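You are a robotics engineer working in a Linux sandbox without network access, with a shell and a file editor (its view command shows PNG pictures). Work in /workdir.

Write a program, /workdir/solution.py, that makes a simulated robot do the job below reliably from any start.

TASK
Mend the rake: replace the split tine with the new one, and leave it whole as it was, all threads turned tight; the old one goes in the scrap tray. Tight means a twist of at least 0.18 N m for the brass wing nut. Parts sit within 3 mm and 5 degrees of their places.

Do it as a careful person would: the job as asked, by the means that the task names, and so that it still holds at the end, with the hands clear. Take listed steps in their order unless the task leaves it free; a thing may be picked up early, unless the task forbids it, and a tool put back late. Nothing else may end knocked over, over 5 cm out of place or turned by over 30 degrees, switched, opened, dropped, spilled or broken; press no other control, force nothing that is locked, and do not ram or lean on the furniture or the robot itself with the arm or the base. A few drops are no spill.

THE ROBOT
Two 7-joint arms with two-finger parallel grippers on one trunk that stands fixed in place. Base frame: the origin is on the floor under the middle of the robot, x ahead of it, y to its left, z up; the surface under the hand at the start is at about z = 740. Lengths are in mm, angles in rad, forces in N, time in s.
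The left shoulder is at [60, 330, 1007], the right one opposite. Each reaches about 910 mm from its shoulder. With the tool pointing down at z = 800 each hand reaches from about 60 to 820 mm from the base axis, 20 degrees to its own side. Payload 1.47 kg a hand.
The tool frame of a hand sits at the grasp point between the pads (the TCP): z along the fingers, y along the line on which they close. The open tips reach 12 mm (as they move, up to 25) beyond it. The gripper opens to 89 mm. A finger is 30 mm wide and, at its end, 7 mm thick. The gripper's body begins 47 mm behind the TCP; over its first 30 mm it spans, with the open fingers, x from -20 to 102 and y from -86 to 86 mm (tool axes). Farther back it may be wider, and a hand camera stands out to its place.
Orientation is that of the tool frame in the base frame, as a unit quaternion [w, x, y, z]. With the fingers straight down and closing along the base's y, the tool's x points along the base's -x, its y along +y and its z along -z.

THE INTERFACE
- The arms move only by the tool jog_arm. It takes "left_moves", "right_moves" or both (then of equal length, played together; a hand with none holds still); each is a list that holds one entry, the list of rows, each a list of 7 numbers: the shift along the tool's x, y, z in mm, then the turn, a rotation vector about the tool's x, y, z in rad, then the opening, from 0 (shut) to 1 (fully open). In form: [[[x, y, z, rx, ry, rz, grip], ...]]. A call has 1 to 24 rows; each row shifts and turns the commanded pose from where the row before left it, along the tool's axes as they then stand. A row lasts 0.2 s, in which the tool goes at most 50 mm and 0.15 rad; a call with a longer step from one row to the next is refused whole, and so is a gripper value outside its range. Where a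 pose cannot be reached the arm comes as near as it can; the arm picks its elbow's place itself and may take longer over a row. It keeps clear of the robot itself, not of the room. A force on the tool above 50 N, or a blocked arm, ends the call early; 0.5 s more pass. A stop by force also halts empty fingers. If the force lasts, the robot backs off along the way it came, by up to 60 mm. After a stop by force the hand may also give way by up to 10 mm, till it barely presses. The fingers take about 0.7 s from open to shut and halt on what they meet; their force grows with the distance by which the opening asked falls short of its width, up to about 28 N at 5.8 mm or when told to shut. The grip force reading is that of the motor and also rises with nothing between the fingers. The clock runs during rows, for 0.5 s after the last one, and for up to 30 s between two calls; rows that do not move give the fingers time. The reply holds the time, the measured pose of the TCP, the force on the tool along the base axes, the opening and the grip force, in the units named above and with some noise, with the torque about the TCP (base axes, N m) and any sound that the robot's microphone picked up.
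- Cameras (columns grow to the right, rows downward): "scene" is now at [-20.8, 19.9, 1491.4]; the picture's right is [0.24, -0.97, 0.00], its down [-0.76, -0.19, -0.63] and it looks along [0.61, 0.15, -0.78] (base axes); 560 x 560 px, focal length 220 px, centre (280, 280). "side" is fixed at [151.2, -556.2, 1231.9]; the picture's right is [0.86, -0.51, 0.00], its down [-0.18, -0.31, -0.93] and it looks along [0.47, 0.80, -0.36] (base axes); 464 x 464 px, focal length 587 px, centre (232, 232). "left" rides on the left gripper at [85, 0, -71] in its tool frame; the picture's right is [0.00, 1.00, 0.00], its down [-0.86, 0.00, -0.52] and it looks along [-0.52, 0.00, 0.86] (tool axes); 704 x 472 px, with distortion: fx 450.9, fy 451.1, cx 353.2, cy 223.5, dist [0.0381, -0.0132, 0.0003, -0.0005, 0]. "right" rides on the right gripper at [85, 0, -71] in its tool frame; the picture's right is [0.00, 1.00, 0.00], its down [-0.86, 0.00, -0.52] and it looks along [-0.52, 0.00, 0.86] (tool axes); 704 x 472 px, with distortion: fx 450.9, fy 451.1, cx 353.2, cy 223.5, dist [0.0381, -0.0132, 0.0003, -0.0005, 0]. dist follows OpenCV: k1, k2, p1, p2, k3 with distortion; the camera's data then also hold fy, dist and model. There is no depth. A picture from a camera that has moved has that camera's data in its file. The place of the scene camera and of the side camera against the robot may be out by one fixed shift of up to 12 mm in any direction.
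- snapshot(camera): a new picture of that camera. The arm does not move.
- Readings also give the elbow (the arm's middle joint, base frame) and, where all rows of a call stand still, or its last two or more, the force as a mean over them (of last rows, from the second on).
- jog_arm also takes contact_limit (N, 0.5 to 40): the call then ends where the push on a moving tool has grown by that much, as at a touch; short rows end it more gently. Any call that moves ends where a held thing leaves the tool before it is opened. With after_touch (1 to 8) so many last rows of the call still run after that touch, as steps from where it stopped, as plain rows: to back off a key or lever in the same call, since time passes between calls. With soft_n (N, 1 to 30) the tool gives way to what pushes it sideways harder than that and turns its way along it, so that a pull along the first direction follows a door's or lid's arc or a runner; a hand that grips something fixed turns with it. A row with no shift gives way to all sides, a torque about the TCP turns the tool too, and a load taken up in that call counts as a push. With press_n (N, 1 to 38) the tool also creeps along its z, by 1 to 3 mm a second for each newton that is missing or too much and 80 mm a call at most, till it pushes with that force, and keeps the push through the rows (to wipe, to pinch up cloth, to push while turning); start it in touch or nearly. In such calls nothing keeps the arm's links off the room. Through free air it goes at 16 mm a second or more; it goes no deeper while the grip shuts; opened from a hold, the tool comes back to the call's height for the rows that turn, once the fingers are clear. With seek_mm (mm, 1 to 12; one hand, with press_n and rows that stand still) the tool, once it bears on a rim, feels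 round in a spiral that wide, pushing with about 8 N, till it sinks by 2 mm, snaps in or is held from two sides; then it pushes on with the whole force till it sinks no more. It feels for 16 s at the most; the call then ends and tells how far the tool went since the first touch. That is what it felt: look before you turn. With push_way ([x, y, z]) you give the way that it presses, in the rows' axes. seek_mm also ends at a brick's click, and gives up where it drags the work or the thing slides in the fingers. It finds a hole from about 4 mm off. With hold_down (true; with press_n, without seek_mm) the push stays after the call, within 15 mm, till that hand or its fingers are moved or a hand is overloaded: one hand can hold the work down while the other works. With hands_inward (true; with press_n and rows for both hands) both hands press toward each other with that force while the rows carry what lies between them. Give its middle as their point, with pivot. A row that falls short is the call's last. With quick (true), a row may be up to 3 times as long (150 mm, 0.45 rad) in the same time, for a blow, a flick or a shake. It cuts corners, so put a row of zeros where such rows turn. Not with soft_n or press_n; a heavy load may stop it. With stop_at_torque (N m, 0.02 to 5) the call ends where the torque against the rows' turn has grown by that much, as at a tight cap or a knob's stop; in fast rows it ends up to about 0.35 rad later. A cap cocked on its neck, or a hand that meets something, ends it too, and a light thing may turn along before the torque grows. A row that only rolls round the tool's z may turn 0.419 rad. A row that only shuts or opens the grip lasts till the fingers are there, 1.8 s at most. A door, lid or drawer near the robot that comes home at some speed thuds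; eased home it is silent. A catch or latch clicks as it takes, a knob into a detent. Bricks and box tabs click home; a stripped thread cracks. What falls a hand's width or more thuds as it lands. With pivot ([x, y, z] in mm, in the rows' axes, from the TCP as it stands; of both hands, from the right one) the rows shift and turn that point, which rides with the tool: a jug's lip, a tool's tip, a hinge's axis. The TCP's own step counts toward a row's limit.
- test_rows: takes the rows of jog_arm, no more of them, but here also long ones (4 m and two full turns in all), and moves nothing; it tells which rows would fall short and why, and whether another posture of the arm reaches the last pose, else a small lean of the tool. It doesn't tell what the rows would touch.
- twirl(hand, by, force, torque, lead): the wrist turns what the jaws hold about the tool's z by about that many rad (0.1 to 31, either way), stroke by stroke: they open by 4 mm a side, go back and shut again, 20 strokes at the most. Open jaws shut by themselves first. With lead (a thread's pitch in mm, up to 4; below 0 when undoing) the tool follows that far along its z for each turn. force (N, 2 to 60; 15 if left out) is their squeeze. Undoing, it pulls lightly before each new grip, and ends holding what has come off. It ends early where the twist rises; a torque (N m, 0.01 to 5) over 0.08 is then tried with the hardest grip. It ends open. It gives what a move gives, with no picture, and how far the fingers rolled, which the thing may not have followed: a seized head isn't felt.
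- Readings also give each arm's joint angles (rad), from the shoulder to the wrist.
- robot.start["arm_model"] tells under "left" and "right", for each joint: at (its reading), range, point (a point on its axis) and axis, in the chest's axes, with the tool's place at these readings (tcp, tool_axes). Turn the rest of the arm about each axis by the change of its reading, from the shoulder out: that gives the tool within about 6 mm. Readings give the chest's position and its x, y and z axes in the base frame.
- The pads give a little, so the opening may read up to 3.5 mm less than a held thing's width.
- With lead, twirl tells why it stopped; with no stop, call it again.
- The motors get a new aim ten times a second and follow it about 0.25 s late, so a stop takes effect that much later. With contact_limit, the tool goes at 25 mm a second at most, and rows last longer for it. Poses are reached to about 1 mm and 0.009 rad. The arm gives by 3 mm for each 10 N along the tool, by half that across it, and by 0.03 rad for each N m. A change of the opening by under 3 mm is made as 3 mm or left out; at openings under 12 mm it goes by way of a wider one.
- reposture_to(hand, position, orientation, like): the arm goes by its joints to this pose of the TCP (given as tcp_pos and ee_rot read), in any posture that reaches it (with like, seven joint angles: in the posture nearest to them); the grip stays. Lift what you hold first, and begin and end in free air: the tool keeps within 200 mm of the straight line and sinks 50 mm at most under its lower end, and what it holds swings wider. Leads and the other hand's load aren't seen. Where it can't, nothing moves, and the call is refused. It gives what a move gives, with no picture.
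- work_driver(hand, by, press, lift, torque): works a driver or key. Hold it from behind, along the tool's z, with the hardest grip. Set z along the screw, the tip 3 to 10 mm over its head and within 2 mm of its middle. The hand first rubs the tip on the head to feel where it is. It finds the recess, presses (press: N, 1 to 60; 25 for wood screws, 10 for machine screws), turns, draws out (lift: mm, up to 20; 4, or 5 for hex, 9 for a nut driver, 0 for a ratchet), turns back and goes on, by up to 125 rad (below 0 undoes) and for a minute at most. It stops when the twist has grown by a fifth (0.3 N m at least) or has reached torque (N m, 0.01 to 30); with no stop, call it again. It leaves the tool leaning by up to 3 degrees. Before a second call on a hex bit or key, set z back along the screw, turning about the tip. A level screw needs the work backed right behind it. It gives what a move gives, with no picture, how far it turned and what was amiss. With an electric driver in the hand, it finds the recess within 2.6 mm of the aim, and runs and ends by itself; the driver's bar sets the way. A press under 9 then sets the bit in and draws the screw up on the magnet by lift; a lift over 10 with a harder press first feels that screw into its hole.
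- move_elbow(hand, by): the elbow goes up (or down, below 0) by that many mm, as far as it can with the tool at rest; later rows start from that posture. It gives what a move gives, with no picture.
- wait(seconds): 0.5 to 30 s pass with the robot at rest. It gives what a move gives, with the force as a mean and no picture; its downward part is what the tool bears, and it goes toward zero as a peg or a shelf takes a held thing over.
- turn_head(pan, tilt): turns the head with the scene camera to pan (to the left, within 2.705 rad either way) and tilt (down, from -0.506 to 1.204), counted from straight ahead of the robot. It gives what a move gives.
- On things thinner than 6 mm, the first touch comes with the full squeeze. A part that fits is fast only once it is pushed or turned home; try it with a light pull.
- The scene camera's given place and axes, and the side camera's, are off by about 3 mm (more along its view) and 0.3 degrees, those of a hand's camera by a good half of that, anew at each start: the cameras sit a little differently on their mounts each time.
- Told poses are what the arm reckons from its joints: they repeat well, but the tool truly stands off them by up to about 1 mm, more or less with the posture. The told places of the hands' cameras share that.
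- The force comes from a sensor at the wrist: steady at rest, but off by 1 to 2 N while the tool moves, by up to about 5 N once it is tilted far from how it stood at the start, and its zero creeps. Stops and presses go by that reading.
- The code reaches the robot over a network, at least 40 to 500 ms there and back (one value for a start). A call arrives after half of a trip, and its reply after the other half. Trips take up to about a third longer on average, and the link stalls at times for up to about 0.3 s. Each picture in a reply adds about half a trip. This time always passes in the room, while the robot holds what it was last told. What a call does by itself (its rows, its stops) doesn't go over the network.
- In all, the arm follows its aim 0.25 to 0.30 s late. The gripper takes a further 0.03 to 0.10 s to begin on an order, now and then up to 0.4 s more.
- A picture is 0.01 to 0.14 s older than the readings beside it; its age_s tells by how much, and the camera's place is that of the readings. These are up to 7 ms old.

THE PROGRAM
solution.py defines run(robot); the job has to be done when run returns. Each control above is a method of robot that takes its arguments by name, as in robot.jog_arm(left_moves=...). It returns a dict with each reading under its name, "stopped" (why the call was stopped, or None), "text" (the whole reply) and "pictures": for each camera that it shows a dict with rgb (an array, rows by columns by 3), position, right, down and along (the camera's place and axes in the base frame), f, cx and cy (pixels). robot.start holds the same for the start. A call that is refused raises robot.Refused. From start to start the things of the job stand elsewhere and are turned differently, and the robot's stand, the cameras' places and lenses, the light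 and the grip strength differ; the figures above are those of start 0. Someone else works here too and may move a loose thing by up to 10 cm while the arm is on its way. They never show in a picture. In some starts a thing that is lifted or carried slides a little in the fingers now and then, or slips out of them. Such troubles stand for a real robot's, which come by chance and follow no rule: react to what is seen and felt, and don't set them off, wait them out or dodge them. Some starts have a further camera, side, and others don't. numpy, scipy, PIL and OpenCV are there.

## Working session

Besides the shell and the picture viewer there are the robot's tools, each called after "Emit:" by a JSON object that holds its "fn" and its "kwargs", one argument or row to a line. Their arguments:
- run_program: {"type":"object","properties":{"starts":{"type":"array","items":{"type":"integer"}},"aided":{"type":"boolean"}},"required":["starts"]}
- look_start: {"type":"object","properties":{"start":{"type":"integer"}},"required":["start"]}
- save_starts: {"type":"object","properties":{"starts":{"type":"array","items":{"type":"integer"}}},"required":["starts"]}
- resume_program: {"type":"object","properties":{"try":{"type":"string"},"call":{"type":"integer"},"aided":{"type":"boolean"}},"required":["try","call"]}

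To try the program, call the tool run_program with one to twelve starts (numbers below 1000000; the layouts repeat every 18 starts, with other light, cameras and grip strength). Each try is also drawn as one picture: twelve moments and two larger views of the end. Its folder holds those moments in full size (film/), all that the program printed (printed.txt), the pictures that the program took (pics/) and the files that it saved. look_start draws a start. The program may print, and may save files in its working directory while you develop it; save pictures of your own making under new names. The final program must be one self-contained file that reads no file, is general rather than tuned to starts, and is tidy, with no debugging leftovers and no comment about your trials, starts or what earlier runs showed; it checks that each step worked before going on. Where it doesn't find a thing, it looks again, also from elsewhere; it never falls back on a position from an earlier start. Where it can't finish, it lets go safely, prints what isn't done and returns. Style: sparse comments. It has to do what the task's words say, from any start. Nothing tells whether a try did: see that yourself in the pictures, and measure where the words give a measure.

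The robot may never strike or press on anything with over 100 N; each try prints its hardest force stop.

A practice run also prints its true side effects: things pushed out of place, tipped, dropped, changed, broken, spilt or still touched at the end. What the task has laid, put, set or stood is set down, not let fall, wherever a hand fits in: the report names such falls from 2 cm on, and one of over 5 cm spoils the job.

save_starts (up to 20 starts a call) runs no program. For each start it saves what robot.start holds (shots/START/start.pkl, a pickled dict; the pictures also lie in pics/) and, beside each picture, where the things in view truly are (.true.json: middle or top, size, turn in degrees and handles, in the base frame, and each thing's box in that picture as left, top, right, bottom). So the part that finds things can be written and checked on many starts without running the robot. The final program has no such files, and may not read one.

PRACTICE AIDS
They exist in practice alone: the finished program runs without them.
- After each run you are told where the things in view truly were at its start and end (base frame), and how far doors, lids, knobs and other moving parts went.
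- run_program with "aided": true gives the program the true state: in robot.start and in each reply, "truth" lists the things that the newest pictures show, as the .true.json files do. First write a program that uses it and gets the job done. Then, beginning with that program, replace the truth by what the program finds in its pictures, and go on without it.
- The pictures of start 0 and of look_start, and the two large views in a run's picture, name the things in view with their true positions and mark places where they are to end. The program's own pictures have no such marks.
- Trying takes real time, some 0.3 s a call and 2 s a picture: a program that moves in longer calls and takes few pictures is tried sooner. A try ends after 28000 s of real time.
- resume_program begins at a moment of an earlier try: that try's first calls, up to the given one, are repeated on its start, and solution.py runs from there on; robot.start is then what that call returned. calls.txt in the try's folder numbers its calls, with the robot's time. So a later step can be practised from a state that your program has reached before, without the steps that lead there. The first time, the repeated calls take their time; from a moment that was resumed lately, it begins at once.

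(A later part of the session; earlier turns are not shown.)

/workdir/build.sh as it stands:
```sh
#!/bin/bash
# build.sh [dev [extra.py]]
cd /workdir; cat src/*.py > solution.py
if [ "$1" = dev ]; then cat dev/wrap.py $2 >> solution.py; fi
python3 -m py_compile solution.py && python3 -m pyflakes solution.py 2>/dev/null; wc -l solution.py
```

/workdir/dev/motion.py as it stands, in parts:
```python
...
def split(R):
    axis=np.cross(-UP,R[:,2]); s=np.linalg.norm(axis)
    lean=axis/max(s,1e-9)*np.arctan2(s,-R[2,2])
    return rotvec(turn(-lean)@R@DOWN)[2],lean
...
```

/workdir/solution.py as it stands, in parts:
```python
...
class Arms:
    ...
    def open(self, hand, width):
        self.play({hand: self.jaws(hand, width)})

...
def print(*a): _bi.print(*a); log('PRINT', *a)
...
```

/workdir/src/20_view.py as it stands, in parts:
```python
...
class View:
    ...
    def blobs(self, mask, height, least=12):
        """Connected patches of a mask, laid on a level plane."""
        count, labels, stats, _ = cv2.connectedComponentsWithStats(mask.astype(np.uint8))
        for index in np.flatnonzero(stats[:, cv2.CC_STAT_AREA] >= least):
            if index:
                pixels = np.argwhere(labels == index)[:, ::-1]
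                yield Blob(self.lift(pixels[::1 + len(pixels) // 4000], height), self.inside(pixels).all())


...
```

```bash
cd /workdir; dev/sm 022_start423 | cut -c1-140; grep -A1 "drag\.\|pick_up\.\|set_down" runs/022_start423/log.txt | dev/fl 150 | grep -v "snap\|^--" | sed 's/ j=.*//' | head -40
```

```text
 STEP scrap_split_tine 496.6
231 T keeper strip [430 -22 746] -91 0 [740 752]
231 T nut [421 194 750] -179 0 [740 761]
231 T nut [420 -235 750] -85 0 [740 761]
231 T split tine [549 -80 755] -43 90 [744 766]
264 locate -> <[517.58 -119.83 748.81] z=[-0.64 -0.76 0.05]>
264 pick_up -> (None None)
272 drag -> [506.4 -106.61 740.]
274 T split tine [502 -46 751] 126 94 [737 765]
278 locate -> <[471.73 -76.32 748.81] z=[-0.72 -0.68 0.05]>
285 pick_up -> (left <[5.16 -0.04 16.78] z=[0.99 -0.00 -0.05]>)
292 T split tine [565 288 750] -146 87 [737 764]
296 locate -> <[589.54 249.92 748.81] z=[0.52 -0.84 0.05]>
266 drag.send_hand.travel t=592.3 r p=[379.8 -339.7 1016.6] y=89.8 F=[0.3 0.0 -0.2] T=0.01 w=88.8
267 send_hand.travel.swing t=595.2 l p=[474.8 -134.2 935.6] y=120.0 F=[0.3 -0.3 0.5] T=0.06 w=88.8
268 drag.send_hand.travel t=596.8 l p=[474.4 -134.9 847.7] y=120.2 F=[-0.1 -0.4 0.7] T=0.05 w=0.0
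269 bring_back.drag.go t=598.5 l p=[505.4 -117.0 798.9] y=120.0 F=[0.1 0.1 0.7] T=0.02 w=0.0
270 bring_back.drag.feel t=600.9 l p=[505.3 -116.9 779.2] y=119.8 F=[-0.1 -0.2 1.3] T=0.04 w=0.0
 >> stopped in row 7 (left hand): touch
271 bring_back.drag.feel t=604.2 l p=[461.6 -141.9 777.3] y=119.8 F=[0.0 -0.2 0.7] T=0.04 w=0.0
272 drag.rise.go t=606.2 l p=[461.6 -141.6 817.4] y=119.7 F=[0.2 -0.1 0.6] T=0.04 w=0.0
 drag -> [506.4 -106.61 740.]
279 pick_up.send_hand.travel t=622.5 r p=[379.8 -339.9 1016.6] y=89.8 F=[0.3 -0.1 0.1] T=0.01 w=88.8
280 pick_up.send_hand.travel t=627.8 l p=[475.7 -72.4 835.4] y=43.3 F=[0.1 0.5 0.3] T=0.02 w=30.3
281 bring_back.pick_up.go t=629.2 l p=[475.9 -73.1 795.8] y=43.8 F=[-0.2 0.5 0.4] T=0.03 w=30.3
282 bring_back.pick_up.feel t=631.9 l p=[475.4 -72.6 765.3] y=43.3 F=[0.2 0.2 0.4] T=0.03 w=30.3
283 pick_up._gripped.grip t=633.5 l p=[475.4 -72.7 765.6] y=43.3 F=[-0.1 -0.4 1.0] T=0.01 w=15.5
284 bring_back.pick_up.go t=635.8 l p=[475.1 -72.8 795.3] y=43.3 F=[0.0 0.3 0.3] T=0.02 w=15.5
285 bring_back.pick_up.go t=638.1 l p=[474.8 -72.7 936.9] y=43.4 F=[0.1 0.0 0.5] T=0.03 w=15.5
 pick_up -> (left <[5.16 -0.04 16.78] z=[0.999 -0.002 -0.053]>)
286 put_down.set_down.travel t=643.0 l p=[582.1 252.5 807.9] y=120.1 F=[0.1 0.1 0.4] T=0.03 w=15.5
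287 put_down.set_down.go t=644.5 l p=[582.2 253.1 789.7] y=120.1 F=[0.1 0.2 0.6] T=0.03 w=15.5
288 put_down.set_down.feel t=647.1 l p=[582.6 252.8 769.9] y=120.1 F=[0.2 -0.1 0.5] T=0.03 w=15.5
 >> stopped in row 9 (left hand): touch
289 put_down.set_down.open t=648.5 l p=[582.6 252.8 769.8] y=120.1 F=[0.2 -0.1 0.3] T=0.03 w=27.4
290 set_down.rise.go t=650.3 l p=[582.3 253.4 809.6] y=120.1 F=[0.0 0.5 0.6] T=0.03 w=27.4
291 sweep.look_down.travel t=654.5 l p=[559.8 326.5 980.1] y=269.8 F=[0.0 0.2 0.3] T=0.02 w=88.8
```

```bash
cd /workdir && ./build.sh && python3 - <<'E'
import ast,re,collections
s=open('solution.py').read(); t=ast.parse(s)
used=collections.Counter()
for n in ast.walk(t):
    if isinstance(n,ast.Name) and isinstance(n.ctx,ast.Load): used[n.id]+=1
    if isinstance(n,ast.Attribute) and isinstance(n.ctx,ast.Load): used[n.attr]+=1
for n in ast.walk(t):
    if isinstance(n,(ast.FunctionDef,ast.ClassDef)) and not used[n.name] and not n.name.startswith('__'): print('unused def',n.name)
    if isinstance(n,ast.Name) and isinstance(n.ctx,ast.Store) and not used[n.id] and n.id!='_': print('unused',n.id)
    if isinstance(n,ast.Attribute) and isinstance(n.ctx,ast.Store) and not used[n.attr]: print('unused attr',n.attr)
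for f in ast.walk(t):
    if isinstance(f,ast.FunctionDef):
        loads={n.id for n in ast.walk(f) if isinstance(n,ast.Name) and isinstance(n.ctx,ast.Load)}
        st={n.id for n in ast.walk(f) if isinstance(n,ast.Name) and isinstance(n.ctx,ast.Store)}|{a.arg for a in f.args.args}
        x=st-loads-{'_','self'}
        if x: print('local unused',f.name,x)
print([l for l in s.split('\n') if len(l)>120]); print(re.findall(r'.*(?:truth|pickle|open\(.[a-z]+\.|imwrite).*',s))
E
grep -n "#" solution.py | cut -c1-140
```

```text
1797 solution.py
unused def run
local unused blobs {'count'}
local unused fault {'yaw'}
[]
[]
17:# Heights above the floor and sizes of the parts, in mm.
99:# ---------------------------------------------------------------- pictures
200:# An outline is an array of short segments, n x 2 x 3.
263:# ---------------------------------------------------------------- the parts in a picture
264:# A pose is (position, rotation). A nut's origin is under its hub, the keeper's in the middle of its top face,
265:# a tine's on top of its head; z is up when they sit on the rake, x runs along the wings or the keeper.
443:# ---------------------------------------------------------------- parts that lie anyhow
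613:# ---------------------------------------------------------------- the arms
870:# ---------------------------------------------------------------- the bench and what is on it
1119:# ---------------------------------------------------------------- the job
1121:NUT_GRIP = 27.0      # height of the TCP over a nut's base
1122:NUT_FREE = 6.0       # thread between a seated nut and a loose one, at 1 mm a turn
1126:TIGHT = 0.45         # N m, well above the 0.18 asked for
1154:    # ---- the survey
1248:    # ---- the nuts
1472:    # ---- the keeper
1589:    # ---- the tines
1752:    # ---- all of it
```

```bash
cd /workdir && sed -i 's/        count, labels, stats, _ = cv2.connectedComponentsWithStats/        _, labels, stats, _ = cv2.connectedComponentsWithStats/' src/20_view.py && ./build.sh && mkdir -p bak/src_023 && cp src/*.py bak/src_023/ && md5sum solution.py
```

```text
1797 solution.py
feccf4f009f8772395fe7fa9c93cd763  solution.py
```

Emit:
{"fn": "run_program", "kwargs": {
  "starts": [500,501,502,503,504,505,506,507,508,509]
}}

```text
start 500: the program ran to its end; ended at 491 s after 211 calls; force stops 0; side effects: none; picture: runs/023_start500/film.png
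truly, at the start (base frame, mm): tine middle [620.0, 14.0, 812.0], turned -90.0 degrees; tine middle [620.0, -14.0, 812.0], turned -90.0 degrees; tine middle [620.0, -42.0, 812.0], turned -90.0 degrees; tine middle [620.0, -70.0, 812.0], turned -90.0 degrees; tine middle [620.0, -320.0, 798.0], turned -90.0 degrees; tine middle [620.0, -126.0, 812.0], turned -90.0 degrees; tine middle [620.0, -154.0, 812.0], turned -90.0 degrees; keeper strip middle [620.0, -70.0, 868.0], turned -90.0 degrees; brass wing nut middle [620.0, 42.0, 884.0], turned -90.0 degrees; brass wing nut middle [620.0, -182.0, 884.0], turned -90.0 degrees; split tine middle [620.0, -98.0, 812.0], turned -90.0 degrees; rake scrap top [712.0, 137.0, 744.0], turned -65.0 degrees; olive rake middle [734.0, -70.0, 853.0], turned -90.0 degrees
truly, at the end (base frame, mm): tine middle [620.0, 15.0, 812.0], turned -90.0 degrees; tine middle [620.0, -13.0, 812.0], turned -90.0 degrees; tine middle [620.0, -41.0, 812.0], turned -90.0 degrees; tine middle [620.0, -69.0, 812.0], turned -90.0 degrees; tine middle [620.0, -97.0, 812.0], turned -91.0 degrees; tine middle [620.0, -125.0, 812.0], turned -90.0 degrees; tine middle [619.0, -153.0, 812.0], turned -90.0 degrees; keeper strip middle [620.0, -69.0, 868.0], turned -90.0 degrees; brass wing nut middle [621.0, 43.0, 884.0], turned 30.0 degrees; brass wing nut middle [619.0, -181.0, 884.0], turned -119.0 degrees; split tine middle [713.0, 132.0, 750.0], turned -169.0 degrees; rake scrap top [712.0, 137.0, 744.0], turned -65.0 degrees; olive rake middle [734.0, -70.0, 853.0], turned -90.0 degrees
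The left nut is tight at 0.48 N m.
The right nut is tight at 0.93 N m.
The rake is mended.

start 501: the program ran to its end; ended at 461 s after 219 calls; force stops 0; side effects: none; picture: runs/023_start501/film.png
truly, at the start (base frame, mm): tine middle [570.0, 114.0, 812.0], turned -90.0 degrees; tine middle [570.0, 86.0, 812.0], turned -90.0 degrees; tine middle [570.0, 58.0, 812.0], turned -90.0 degrees; tine middle [570.0, 30.0, 812.0], turned -90.0 degrees; tine middle [570.0, -220.0, 798.0], turned -90.0 degrees; tine middle [570.0, -26.0, 812.0], turned -90.0 degrees; tine middle [570.0, -54.0, 812.0], turned -90.0 degrees; keeper strip middle [570.0, 30.0, 868.0], turned -90.0 degrees; brass wing nut middle [570.0, 142.0, 884.0], turned -90.0 degrees; brass wing nut middle [570.0, -82.0, 884.0], turned -90.0 degrees; split tine middle [570.0, 2.0, 812.0], turned -90.0 degrees; rake scrap top [477.0, 339.0, 744.0], turned -118.0 degrees; olive rake middle [684.0, 30.0, 853.0], turned -90.0 degrees; scrap tray middle [477.0, 339.0, 752.0], turned -118.0 degrees
truly, at the end (base frame, mm): tine middle [570.0, 114.0, 812.0], turned -90.0 degrees; tine middle [570.0, 86.0, 812.0], turned -90.0 degrees; tine middle [570.0, 58.0, 812.0], turned -90.0 degrees; tine middle [570.0, 30.0, 812.0], turned -90.0 degrees; tine middle [570.0, 3.0, 812.0], turned -107.0 degrees; tine middle [570.0, -26.0, 812.0], turned -90.0 degrees; tine middle [570.0, -54.0, 812.0], turned -90.0 degrees; keeper strip middle [570.0, 30.0, 868.0], turned -91.0 degrees; brass wing nut middle [571.0, 143.0, 884.0], turned 8.0 degrees; brass wing nut middle [569.0, -81.0, 884.0], turned -80.0 degrees; split tine middle [475.0, 335.0, 750.0], turned 138.0 degrees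; rake scrap top [477.0, 339.0, 744.0], turned -118.0 degrees; scrap tray middle [477.0, 339.0, 752.0], turned -118.0 degrees; olive rake middle [684.0, 30.0, 853.0], turned -90.0 degrees
The left nut is tight at 0.47 N m.
The right nut is tight at 0.90 N m.
The rake is mended.

start 502: the program ran to its end; ended at 523 s after 221 calls; force stops 0; side effects: none; picture: runs/023_start502/film.png
truly, at the start (base frame, mm): tine middle [670.0, 114.0, 812.0], turned -90.0 degrees; tine middle [670.0, 86.0, 812.0], turned -90.0 degrees; tine middle [670.0, 58.0, 812.0], turned -90.0 degrees; tine middle [670.0, 30.0, 812.0], turned -90.0 degrees; tine middle [670.0, -220.0, 798.0], turned -90.0 degrees; tine middle [670.0, -26.0, 812.0], turned -90.0 degrees; tine middle [670.0, -54.0, 812.0], turned -90.0 degrees; keeper strip middle [670.0, 30.0, 868.0], turned -90.0 degrees; brass wing nut middle [670.0, 142.0, 884.0], turned -90.0 degrees; brass wing nut middle [670.0, -82.0, 884.0], turned -90.0 degrees; split tine middle [670.0, 2.0, 812.0], turned -90.0 degrees; rake scrap top [597.0, 318.0, 744.0], turned -117.0 degrees
truly, at the end (base frame, mm): tine middle [670.0, 86.0, 812.0], turned -90.0 degrees; tine middle [670.0, 58.0, 812.0], turned -90.0 degrees; tine middle [670.0, 30.0, 812.0], turned -90.0 degrees; tine middle [669.0, 3.0, 812.0], turned -93.0 degrees; tine middle [669.0, -26.0, 812.0], turned -90.0 degrees; tine middle [669.0, -54.0, 812.0], turned -91.0 degrees; keeper strip middle [670.0, 31.0, 868.0], turned -90.0 degrees; brass wing nut middle [671.0, 143.0, 884.0], turned 16.0 degrees; brass wing nut middle [669.0, -81.0, 884.0], turned -119.0 degrees; split tine middle [600.0, 322.0, 750.0], turned -50.0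 degrees; rake scrap top [597.0, 318.0, 744.0], turned -117.0 degrees; scrap tray middle [597.0, 318.0, 752.0], turned -117.0 degrees
The left nut is tight at 0.57 N m.
The right nut is tight at 0.93 N m.
The rake is mended.

start 503: the program ran to its end; ended at 463 s after 221 calls; force stops 0; side effects: none; picture: runs/023_start503/film.png
truly, at the start (base frame, mm): tine middle [570.0, -36.0, 812.0], turned -90.0 degrees; tine middle [570.0, -64.0, 812.0], turned -90.0 degrees; tine middle [570.0, -92.0, 812.0], turned -90.0 degrees; tine middle [570.0, -120.0, 812.0], turned -90.0 degrees; tine middle [570.0, -370.0, 798.0], turned -90.0 degrees; tine middle [570.0, -176.0, 812.0], turned -90.0 degrees; tine middle [570.0, -204.0, 812.0], turned -90.0 degrees; keeper strip middle [570.0, -120.0, 868.0], turned -90.0 degrees; brass wing nut middle [570.0, -8.0, 884.0], turned -90.0 degrees; brass wing nut middle [570.0, -232.0, 884.0], turned -90.0 degrees; split tine middle [570.0, -148.0, 812.0], turned -90.0 degrees; rake scrap top [641.0, 172.0, 744.0], turned -62.0 degrees; olive rake middle [684.0, -120.0, 853.0], turned -90.0 degrees
truly, at the end (base frame, mm): tine middle [571.0, -35.0, 812.0], turned -90.0 degrees; tine middle [571.0, -63.0, 812.0], turned -90.0 degrees; tine middle [571.0, -91.0, 812.0], turned -90.0 degrees; tine middle [570.0, -119.0, 812.0], turned -90.0 degrees; tine middle [570.0, -147.0, 812.0], turned -90.0 degrees; tine middle [570.0, -175.0, 812.0], turned -90.0 degrees; tine middle [570.0, -203.0, 812.0], turned -90.0 degrees; keeper strip middle [571.0, -119.0, 868.0], turned -90.0 degrees; brass wing nut middle [571.0, -7.0, 884.0], turned -156.0 degrees; brass wing nut middle [569.0, -231.0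, 884.0], turned -127.0 degrees; split tine middle [638.0, 176.0, 750.0], turned 14.0 degrees; rake scrap top [641.0, 172.0, 744.0], turned -62.0 degrees; olive rake middle [684.0, -120.0, 853.0], turned -90.0 degrees; scrap tray middle [641.0, 172.0, 752.0], turned -62.0 degrees
The left nut is tight at 0.55 N m.
The right nut is tight at 0.90 N m.
The rake is mended.

start 504: the program ran to its end; ended at 693 s after 356 calls; force stops 3, the hardest at 66 N; side effects: none; picture: runs/023_start504/film.png
truly, at the start (base frame, mm): tine middle [570.0, 164.0, 812.0], turned -90.0 degrees; tine middle [570.0, 136.0, 812.0], turned -90.0 degrees; tine middle [570.0, 108.0, 812.0], turned -90.0 degrees; tine middle [570.0, 80.0, 812.0], turned -90.0 degrees; tine middle [570.0, -170.0, 798.0], turned -90.0 degrees; tine middle [570.0, 24.0, 812.0], turned -90.0 degrees; tine middle [570.0, -4.0, 812.0], turned -90.0 degrees; keeper strip middle [570.0, 80.0, 868.0], turned -90.0 degrees; brass wing nut middle [570.0, 192.0, 884.0], turned -90.0 degrees; brass wing nut middle [570.0, -32.0, 884.0], turned -90.0 degrees; split tine middle [570.0, 52.0, 812.0], turned -90.0 degrees; rake scrap top [664.0, 287.0, 744.0], turned -64.0 degrees; olive rake middle [684.0, 80.0, 853.0], turned -90.0 degrees
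truly, at the end (base frame, mm): tine middle [570.0, 163.0, 812.0], turned -90.0 degrees; tine middle [570.0, 136.0, 812.0], turned -90.0 degrees; tine middle [570.0, 107.0, 812.0], turned -90.0 degrees; tine middle [571.0, 79.0, 812.0], turned -89.0 degrees; tine middle [570.0, 51.0, 812.0], turned -90.0 degrees; tine middle [571.0, 23.0, 812.0], turned -90.0 degrees; tine middle [571.0, -5.0, 812.0], turned -99.0 degrees; keeper strip middle [570.0, 78.0, 868.0], turned -90.0 degrees; brass wing nut middle [515.0, 206.0, 750.0], turned 30.0 degrees; brass wing nut middle [571.0, -33.0, 890.0], turned 89.0 degrees; split tine middle [663.0, 292.0, 750.0], turned 7.0 degrees; rake scrap top [664.0, 287.0, 744.0], turned -64.0 degrees; olive rake middle [684.0, 80.0, 853.0], turned -90.0 degrees; scrap tray middle [664.0, 287.0, 752.0], turned -64.0 degrees
Setback: a part slipped out of the left hand.
Setback: a move was cut short.
Setback: the left hand missed its grip.
Setback: the left hand missed its grip.
Setback: the left hand missed its grip.
Setback: the left hand missed its grip.
Setback: the left hand missed its grip.
Setback: the left hand missed its grip.
Setback: the left hand missed its grip.
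Setback: the left hand missed its grip.
Setback: the left hand missed its grip.
Not done: screw the nuts tight.

start 505: the program ran to its end; ended at 483 s after 220 calls; force stops 0; side effects: none; picture: runs/023_start505/film.png
truly, at the start (base frame, mm): tine middle [570.0, 214.0, 812.0], turned -90.0 degrees; tine middle [570.0, 186.0, 812.0], turned -90.0 degrees; tine middle [570.0, 158.0, 812.0], turned -90.0 degrees; tine middle [570.0, 130.0, 812.0], turned -90.0 degrees; tine middle [570.0, -120.0, 798.0], turned -90.0 degrees; tine middle [570.0, 74.0, 812.0], turned -90.0 degrees; tine middle [570.0, 46.0, 812.0], turned -90.0 degrees; keeper strip middle [570.0, 130.0, 868.0], turned -90.0 degrees; brass wing nut middle [570.0, 242.0, 884.0], turned -90.0 degrees; brass wing nut middle [570.0, 18.0, 884.0], turned -90.0 degrees; split tine middle [570.0, 102.0, 812.0], turned -90.0 degrees; rake scrap top [713.0, 287.0, 744.0], turned -78.0 degrees; olive rake middle [684.0, 130.0, 853.0], turned -90.0 degrees
truly, at the end (base frame, mm): tine middle [570.0, 215.0, 812.0], turned -91.0 degrees; tine middle [570.0, 187.0, 812.0], turned -90.0 degrees; tine middle [570.0, 159.0, 812.0], turned -90.0 degrees; tine middle [570.0, 131.0, 812.0], turned -90.0 degrees; tine middle [569.0, 103.0, 812.0], turned -91.0 degrees; tine middle [569.0, 75.0, 812.0], turned -90.0 degrees; tine middle [569.0, 47.0, 812.0], turned -90.0 degrees; keeper strip middle [570.0, 131.0, 868.0], turned -91.0 degrees; brass wing nut middle [571.0, 243.0, 884.0], turned 4.0 degrees; brass wing nut middle [569.0, 19.0, 884.0], turned 88.0 degrees; split tine middle [713.0, 285.0, 750.0], turned 179.0 degrees; rake scrap top [713.0, 287.0, 744.0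], turned -78.0 degrees; olive rake middle [684.0, 130.0, 853.0], turned -90.0 degrees; scrap tray middle [713.0, 287.0, 752.0], turned -78.0 degrees
The left nut is tight at 0.54 N m.
The right nut is tight at 0.84 N m.
The rake is mended.

start 506: the program ran to its end; ended at 552 s after 232 calls; force stops 0; side effects: none; picture: runs/023_start506/film.png
truly, at the start (base frame, mm): tine middle [670.0, 14.0, 812.0], turned -90.0 degrees; tine middle [670.0, -14.0, 812.0], turned -90.0 degrees; tine middle [670.0, -42.0, 812.0], turned -90.0 degrees; tine middle [670.0, -70.0, 812.0], turned -90.0 degrees; tine middle [670.0, -320.0, 798.0], turned -90.0 degrees; tine middle [670.0, -126.0, 812.0], turned -90.0 degrees; tine middle [670.0, -154.0, 812.0], turned -90.0 degrees; keeper strip middle [670.0, -70.0, 868.0], turned -90.0 degrees; brass wing nut middle [670.0, 42.0, 884.0], turned -90.0 degrees; brass wing nut middle [670.0, -182.0, 884.0], turned -90.0 degrees; split tine middle [670.0, -98.0, 812.0], turned -90.0 degrees; rake scrap top [771.0, 180.0, 744.0], turned -107.0 degrees; olive rake middle [784.0, -70.0, 853.0], turned -90.0 degrees
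truly, at the end (base frame, mm): tine middle [670.0, 14.0, 812.0], turned -90.0 degrees; tine middle [670.0, -14.0, 812.0], turned -90.0 degrees; tine middle [670.0, -42.0, 812.0], turned -90.0 degrees; tine middle [670.0, -70.0, 812.0], turned -89.0 degrees; tine middle [670.0, -98.0, 812.0], turned -89.0 degrees; tine middle [670.0, -126.0, 812.0], turned -90.0 degrees; tine middle [669.0, -154.0, 812.0], turned -89.0 degrees; keeper strip middle [670.0, -70.0, 868.0], turned -90.0 degrees; brass wing nut middle [671.0, 42.0, 884.0], turned 27.0 degrees; brass wing nut middle [669.0, -182.0, 884.0], turned -125.0 degrees; split tine middle [771.0, 174.0, 750.0], turned 156.0 degrees; rake scrap top [771.0, 180.0, 744.0], turned -107.0 degrees
Setback: the nut is no longer where it was.
The left nut is tight at 0.55 N m.
The right nut is tight at 0.96 N m.
The rake is mended.

start 507: the program ran to its end; ended at 554 s after 219 calls; force stops 0; side effects: none; picture: runs/023_start507/film.png
truly, at the start (base frame, mm): tine middle [570.0, 64.0, 812.0], turned -90.0 degrees; tine middle [570.0, 36.0, 812.0], turned -90.0 degrees; tine middle [570.0, 8.0, 812.0], turned -90.0 degrees; tine middle [570.0, -20.0, 812.0], turned -90.0 degrees; tine middle [570.0, -270.0, 798.0], turned -90.0 degrees; tine middle [570.0, -76.0, 812.0], turned -90.0 degrees; tine middle [570.0, -104.0, 812.0], turned -90.0 degrees; keeper strip middle [570.0, -20.0, 868.0], turned -90.0 degrees; brass wing nut middle [570.0, 92.0, 884.0], turned -90.0 degrees; brass wing nut middle [570.0, -132.0, 884.0], turned -90.0 degrees; split tine middle [570.0, -48.0, 812.0], turned -90.0 degrees; rake scrap top [609.0, 276.0, 744.0], turned -71.0 degrees; olive rake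 middle [684.0, -20.0, 853.0], turned -90.0 degrees
truly, at the end (base frame, mm): tine middle [570.0, 64.0, 812.0], turned -90.0 degrees; tine middle [570.0, 36.0, 812.0], turned -90.0 degrees; tine middle [570.0, 8.0, 812.0], turned -90.0 degrees; tine middle [570.0, -20.0, 812.0], turned -90.0 degrees; tine middle [570.0, -47.0, 812.0], turned -87.0 degrees; tine middle [570.0, -76.0, 812.0], turned -90.0 degrees; tine middle [570.0, -104.0, 812.0], turned -90.0 degrees; keeper strip middle [570.0, -19.0, 868.0], turned -90.0 degrees; brass wing nut middle [571.0, 93.0, 884.0], turned 11.0 degrees; brass wing nut middle [570.0, -131.0, 884.0], turned -91.0 degrees; split tine middle [609.0, 282.0, 750.0], turned -15.0 degrees; rake scrap top [609.0, 276.0, 744.0], turned -71.0 degrees; scrap tray middle [609.0, 276.0, 752.0], turned -71.0 degrees; olive rake middle [684.0, -20.0, 853.0], turned -90.0 degrees
The left nut is tight at 0.54 N m.
The right nut is tight at 0.93 N m.
The rake is mended.

start 508: the program ran to its end; ended at 535 s after 275 calls; force stops 0; side effects: none; picture: runs/023_start508/film.png
truly, at the start (base frame, mm): tine middle [570.0, 164.0, 812.0], turned -90.0 degrees; tine middle [570.0, 136.0, 812.0], turned -90.0 degrees; tine middle [570.0, 108.0, 812.0], turned -90.0 degrees; tine middle [570.0, 80.0, 812.0], turned -90.0 degrees; tine middle [570.0, -170.0, 798.0], turned -90.0 degrees; tine middle [570.0, 24.0, 812.0], turned -90.0 degrees; tine middle [570.0, -4.0, 812.0], turned -90.0 degrees; keeper strip middle [570.0, 80.0, 868.0], turned -90.0 degrees; brass wing nut middle [570.0, 192.0, 884.0], turned -90.0 degrees; brass wing nut middle [570.0, -32.0, 884.0], turned -90.0 degrees; split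 tine middle [570.0, 52.0, 812.0], turned -90.0 degrees; rake scrap top [561.0, 414.0, 744.0], turned -78.0 degrees; olive rake middle [684.0, 80.0, 853.0], turned -90.0 degrees; scrap tray middle [561.0, 414.0, 752.0], turned -78.0 degrees
truly, at the end (base frame, mm): tine middle [570.0, 164.0, 812.0], turned -90.0 degrees; tine middle [570.0, 136.0, 812.0], turned -90.0 degrees; tine middle [570.0, 109.0, 812.0], turned -90.0 degrees; tine middle [570.0, 81.0, 812.0], turned -90.0 degrees; tine middle [570.0, 53.0, 812.0], turned -89.0 degrees; tine middle [570.0, 25.0, 812.0], turned -90.0 degrees; tine middle [570.0, -3.0, 812.0], turned -90.0 degrees; keeper strip middle [570.0, 80.0, 868.0], turned -90.0 degrees; brass wing nut middle [571.0, 193.0, 884.0], turned 27.0 degrees; brass wing nut middle [569.0, -31.0, 884.0], turned -125.0 degrees; split tine middle [563.0, 409.0, 750.0], turned 27.0 degrees; rake scrap top [561.0, 414.0, 744.0], turned -78.0 degrees; scrap tray middle [561.0, 414.0, 752.0], turned -78.0 degrees; olive rake middle [684.0, 80.0, 853.0], turned -90.0 degrees
Setback: the keeper does not sit on the rake.
The left nut is tight at 0.48 N m.
The right nut is tight at 0.91 N m.
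The rake is mended.

start 509: the program ran to its end; ended at 443 s after 216 calls; force stops 0; side effects: none; picture: runs/023_start509/film.png
truly, at the start (base frame, mm): tine middle [670.0, 114.0, 812.0], turned -90.0 degrees; tine middle [670.0, 86.0, 812.0], turned -90.0 degrees; tine middle [670.0, 58.0, 812.0], turned -90.0 degrees; tine middle [670.0, 30.0, 812.0], turned -90.0 degrees; tine middle [670.0, -220.0, 798.0], turned -90.0 degrees; tine middle [670.0, -26.0, 812.0], turned -90.0 degrees; tine middle [670.0, -54.0, 812.0], turned -90.0 degrees; keeper strip middle [670.0, 30.0, 868.0], turned -90.0 degrees; brass wing nut middle [670.0, 142.0, 884.0], turned -90.0 degrees; brass wing nut middle [670.0, -82.0, 884.0], turned -90.0 degrees; split tine middle [670.0, 2.0, 812.0], turned -90.0 degrees; rake scrap top [726.0, 307.0, 744.0], turned -100.0 degrees
truly, at the end (base frame, mm): tine middle [671.0, 114.0, 812.0], turned -91.0 degrees; tine middle [671.0, 86.0, 812.0], turned -90.0 degrees; tine middle [671.0, 58.0, 812.0], turned -90.0 degrees; tine middle [670.0, 30.0, 812.0], turned -90.0 degrees; tine middle [670.0, 2.0, 812.0], turned -90.0 degrees; tine middle [670.0, -26.0, 812.0], turned -89.0 degrees; tine middle [670.0, -54.0, 812.0], turned -89.0 degrees; keeper strip middle [671.0, 29.0, 868.0], turned -90.0 degrees; brass wing nut middle [671.0, 142.0, 884.0], turned 27.0 degrees; brass wing nut middle [669.0, -82.0, 884.0], turned -123.0 degrees; split tine middle [725.0, 305.0, 750.0], turned 156.0 degrees; rake scrap top [726.0, 307.0, 744.0], turned -100.0 degrees; scrap tray middle [726.0, 307.0, 752.0], turned -100.0 degrees
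The left nut is tight at 0.50 N m.
The right nut is tight at 1.16 N m.
The rake is mended.
```

```bash
cd /workdir; ls runs/023_start504; ls runs/023_start504/pics | grep png | tail -62 | tr '\n' ' '; sed -n '150,215p' runs/023_start504/calls.txt | cut -c1-130 | tr '\n' ';'
```

```text
calls.txt
film
film.png
pics
printed.txt
solution.py
114_left.png 126_left.png 130_left.png 133_left.png 141_left.png 148_left.png 152_right.png 160_right.png 167_right.png 172_left.png 180_left.png 181_right.png 183_left.png 184_right.png 186_left.png 187_right.png 189_left.png 190_right.png 196_left.png 197_right.png 202_left.png 208_left.png 215_right.png 221_right.png 229_left.png 230_right.png 237_left.png 241_left.png 244_left.png 246_left.png 257_left.png 260_left.png 263_left.png 266_left.png 277_left.png 280_left.png 283_left.png 285_left.png 296_left.png 299_left.png 301_left.png 303_left.png 314_left.png 317_left.png 319_left.png 321_left.png 332_left.png 335_left.png 338_left.png 340_left.png 350_left.png 354_left.png 356_left.png 358_left.png 368_left.png 372_left.png 374_left.png 376_left.png 386_left.png 390_left.png 393_left.png 395_left.png 150 299.7 s snapshot;151 301.4 s jog_arm;152 301.5 s snapshot;153 301.7 s snapshot;154 303.5 s jog_arm;155 303.6 s snapshot;156 303.7 s snapshot;157 308.7 s jog_arm;158 309.7 s jog_arm;159 311.4 s jog_arm;160 313.4 s jog_arm;161 313.5 s snapshot;162 313.7 s snapshot;163 316.0 s reposture_to;164 317.2 s jog_arm;165 319.3 s reposture_to;166 320.9 s jog_arm;167 321.0 s snapshot;168 322.4 s jog_arm;169 324.4 s jog_arm;170 325.9 s jog_arm;171 329.4 s jog_arm;172 329.5 s snapshot;173 331.6 s jog_arm;174 333.8 s jog_arm;175 334.8 s jog_arm;176 336.5 s jog_arm;177 338.6 s reposture_to;178 340.2 s jog_arm;179 340.3 s snapshot;180 341.7 s jog_arm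;181 343.7 s jog_arm;182 344.9 s jog_arm;183 349.8 s jog_arm;184 349.9 s snapshot;185 351.9 s jog_arm;186 353.8 s jog_arm;187 360.8 s jog_arm;188 361.8 s jog_arm;189 363.5 s jog_arm;190 367.1 s jog_arm;191 367.2 s snapshot;192 367.4 s snapshot;193 369.4 s reposture_to;194 370.8 s jog_arm;195 372.0 s jog_arm;196 374.6 s reposture_to;197 375.8 s jog_arm;198 379.4 s jog_arm;199 379.5 s snapshot;200 381.4 s reposture_to;201 382.6 s jog_arm;202 382.7 s snapshot;203 386.6 s reposture_to;204 387.8 s jog_arm;205 387.9 s snapshot;206 391.6 s jog_arm;207 391.7 s snapshot;208 394.6 s jog_arm;209 399.6 s jog_arm;210 400.8 s jog_arm;211 403.3 s jog_arm;212 404.7 s jog_arm;213 405.7 s jog_arm;214 408.4 s jog_arm;215 409.6 s jog_arm;
```

View /workdir/runs/023_start504/film.png

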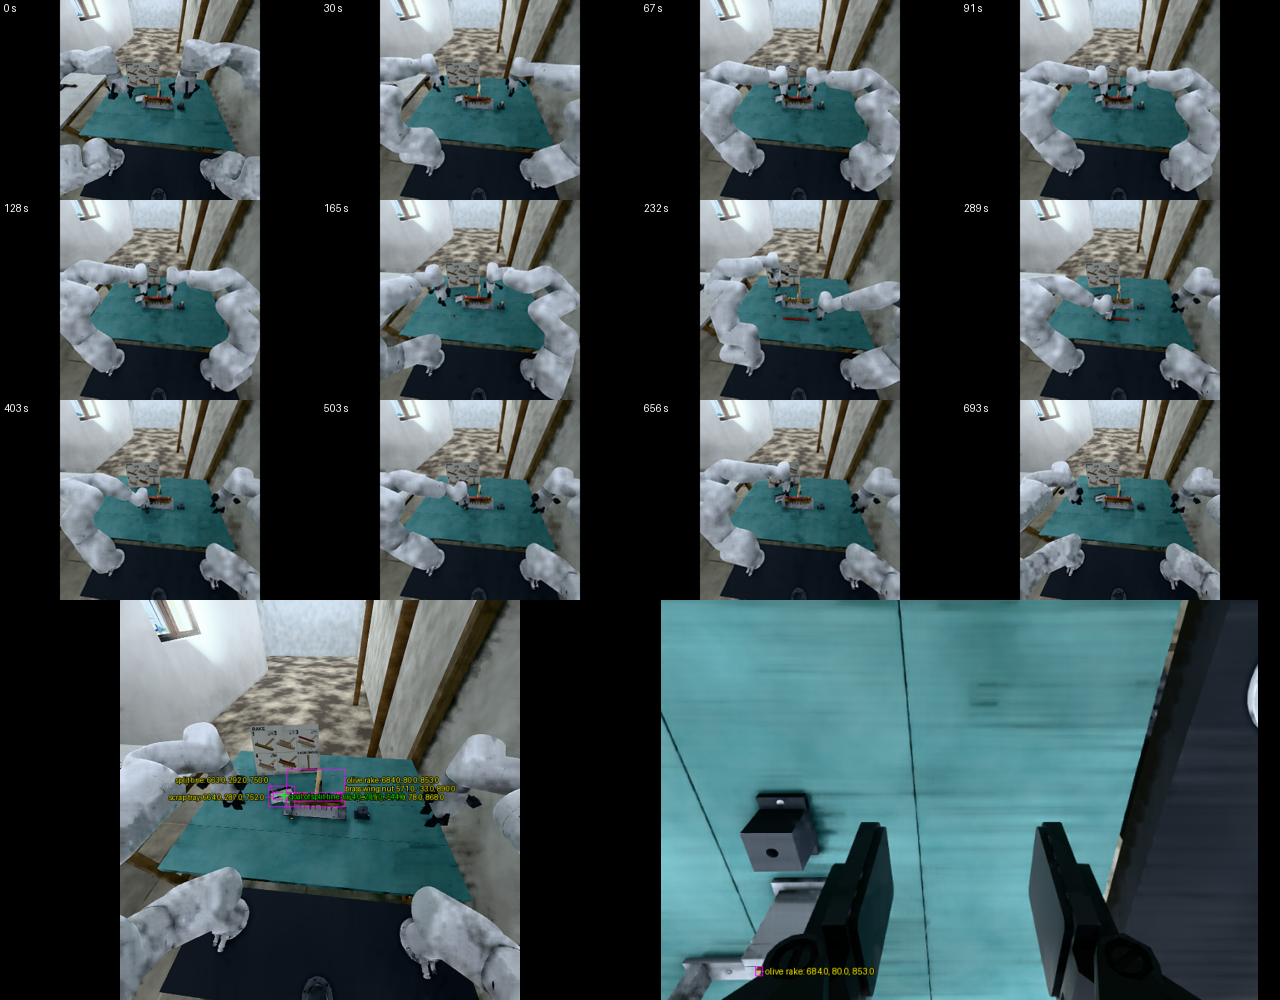

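```bash
cd /workdir && md5sum solution.py && ls runs/023_start504 && cat runs/023_start504/printed.txt && wc -l runs/023_start504/calls.txt && sed -n 180,260p runs/023_start504/calls.txt | cut -c1-220
```

```text
feccf4f009f8772395fe7fa9c93cd763  solution.py
calls.txt
film
film.png
pics
printed.txt
solution.py
Setback: a part slipped out of the left hand.
Setback: a move was cut short.
Setback: the left hand missed its grip.
Setback: the left hand missed its grip.
Setback: the left hand missed its grip.
Setback: the left hand missed its grip.
Setback: the left hand missed its grip.
Setback: the left hand missed its grip.
Setback: the left hand missed its grip.
Setback: the left hand missed its grip.
Setback: the left hand missed its grip.
Not done: screw the nuts tight.
356 runs/023_start504/calls.txt
180 341.7 s jog_arm
181 343.7 s jog_arm
182 344.9 s jog_arm
183 349.8 s jog_arm
184 349.9 s snapshot
185 351.9 s jog_arm
186 353.8 s jog_arm
187 360.8 s jog_arm
188 361.8 s jog_arm
189 363.5 s jog_arm
190 367.1 s jog_arm
191 367.2 s snapshot
192 367.4 s snapshot
193 369.4 s reposture_to
194 370.8 s jog_arm
195 372.0 s jog_arm
196 374.6 s reposture_to
197 375.8 s jog_arm
198 379.4 s jog_arm
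199 379.5 s snapshot
200 381.4 s reposture_to
201 382.6 s jog_arm
202 382.7 s snapshot
203 386.6 s reposture_to
204 387.8 s jog_arm
205 387.9 s snapshot
206 391.6 s jog_arm
207 391.7 s snapshot
208 394.6 s jog_arm
209 399.6 s jog_arm
210 400.8 s jog_arm
211 403.3 s jog_arm
212 404.7 s jog_arm
213 405.7 s jog_arm
214 408.4 s jog_arm
215 409.6 s jog_arm
216 414.4 s jog_arm
217 414.5 s snapshot
218 416.4 s reposture_to
219 417.7 s jog_arm
220 417.8 s snapshot
221 421.7 s reposture_to
222 422.9 s jog_arm
223 423.0 s snapshot
224 426.8 s jog_arm
225 426.9 s snapshot
226 429.2 s jog_arm
227 434.4 s jog_arm
228 435.6 s jog_arm
229 438.1 s jog_arm
230 439.4 s jog_arm
231 440.6 s jog_arm
232 443.3 s jog_arm
233 444.5 s jog_arm
234 449.4 s jog_arm
235 449.4 s snapshot
236 451.4 s reposture_to
237 452.7 s jog_arm
238 452.8 s snapshot
239 456.7 s reposture_to
240 457.9 s jog_arm
241 458.0 s snapshot
242 461.8 s jog_arm
243 461.9 s snapshot
244 464.0 s jog_arm
245 469.3 s jog_arm
246 470.5 s jog_arm
247 472.9 s jog_arm
248 474.4 s jog_arm
249 475.4 s jog_arm
250 478.2 s jog_arm
251 479.5 s jog_arm
252 484.1 s jog_arm
253 484.2 s snapshot
254 486.2 s reposture_to
255 487.4 s jog_arm
256 487.5 s snapshot
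257 491.9 s jog_arm
258 492.0 s snapshot
259 495.7 s jog_arm
260 495.8 s snapshot
```

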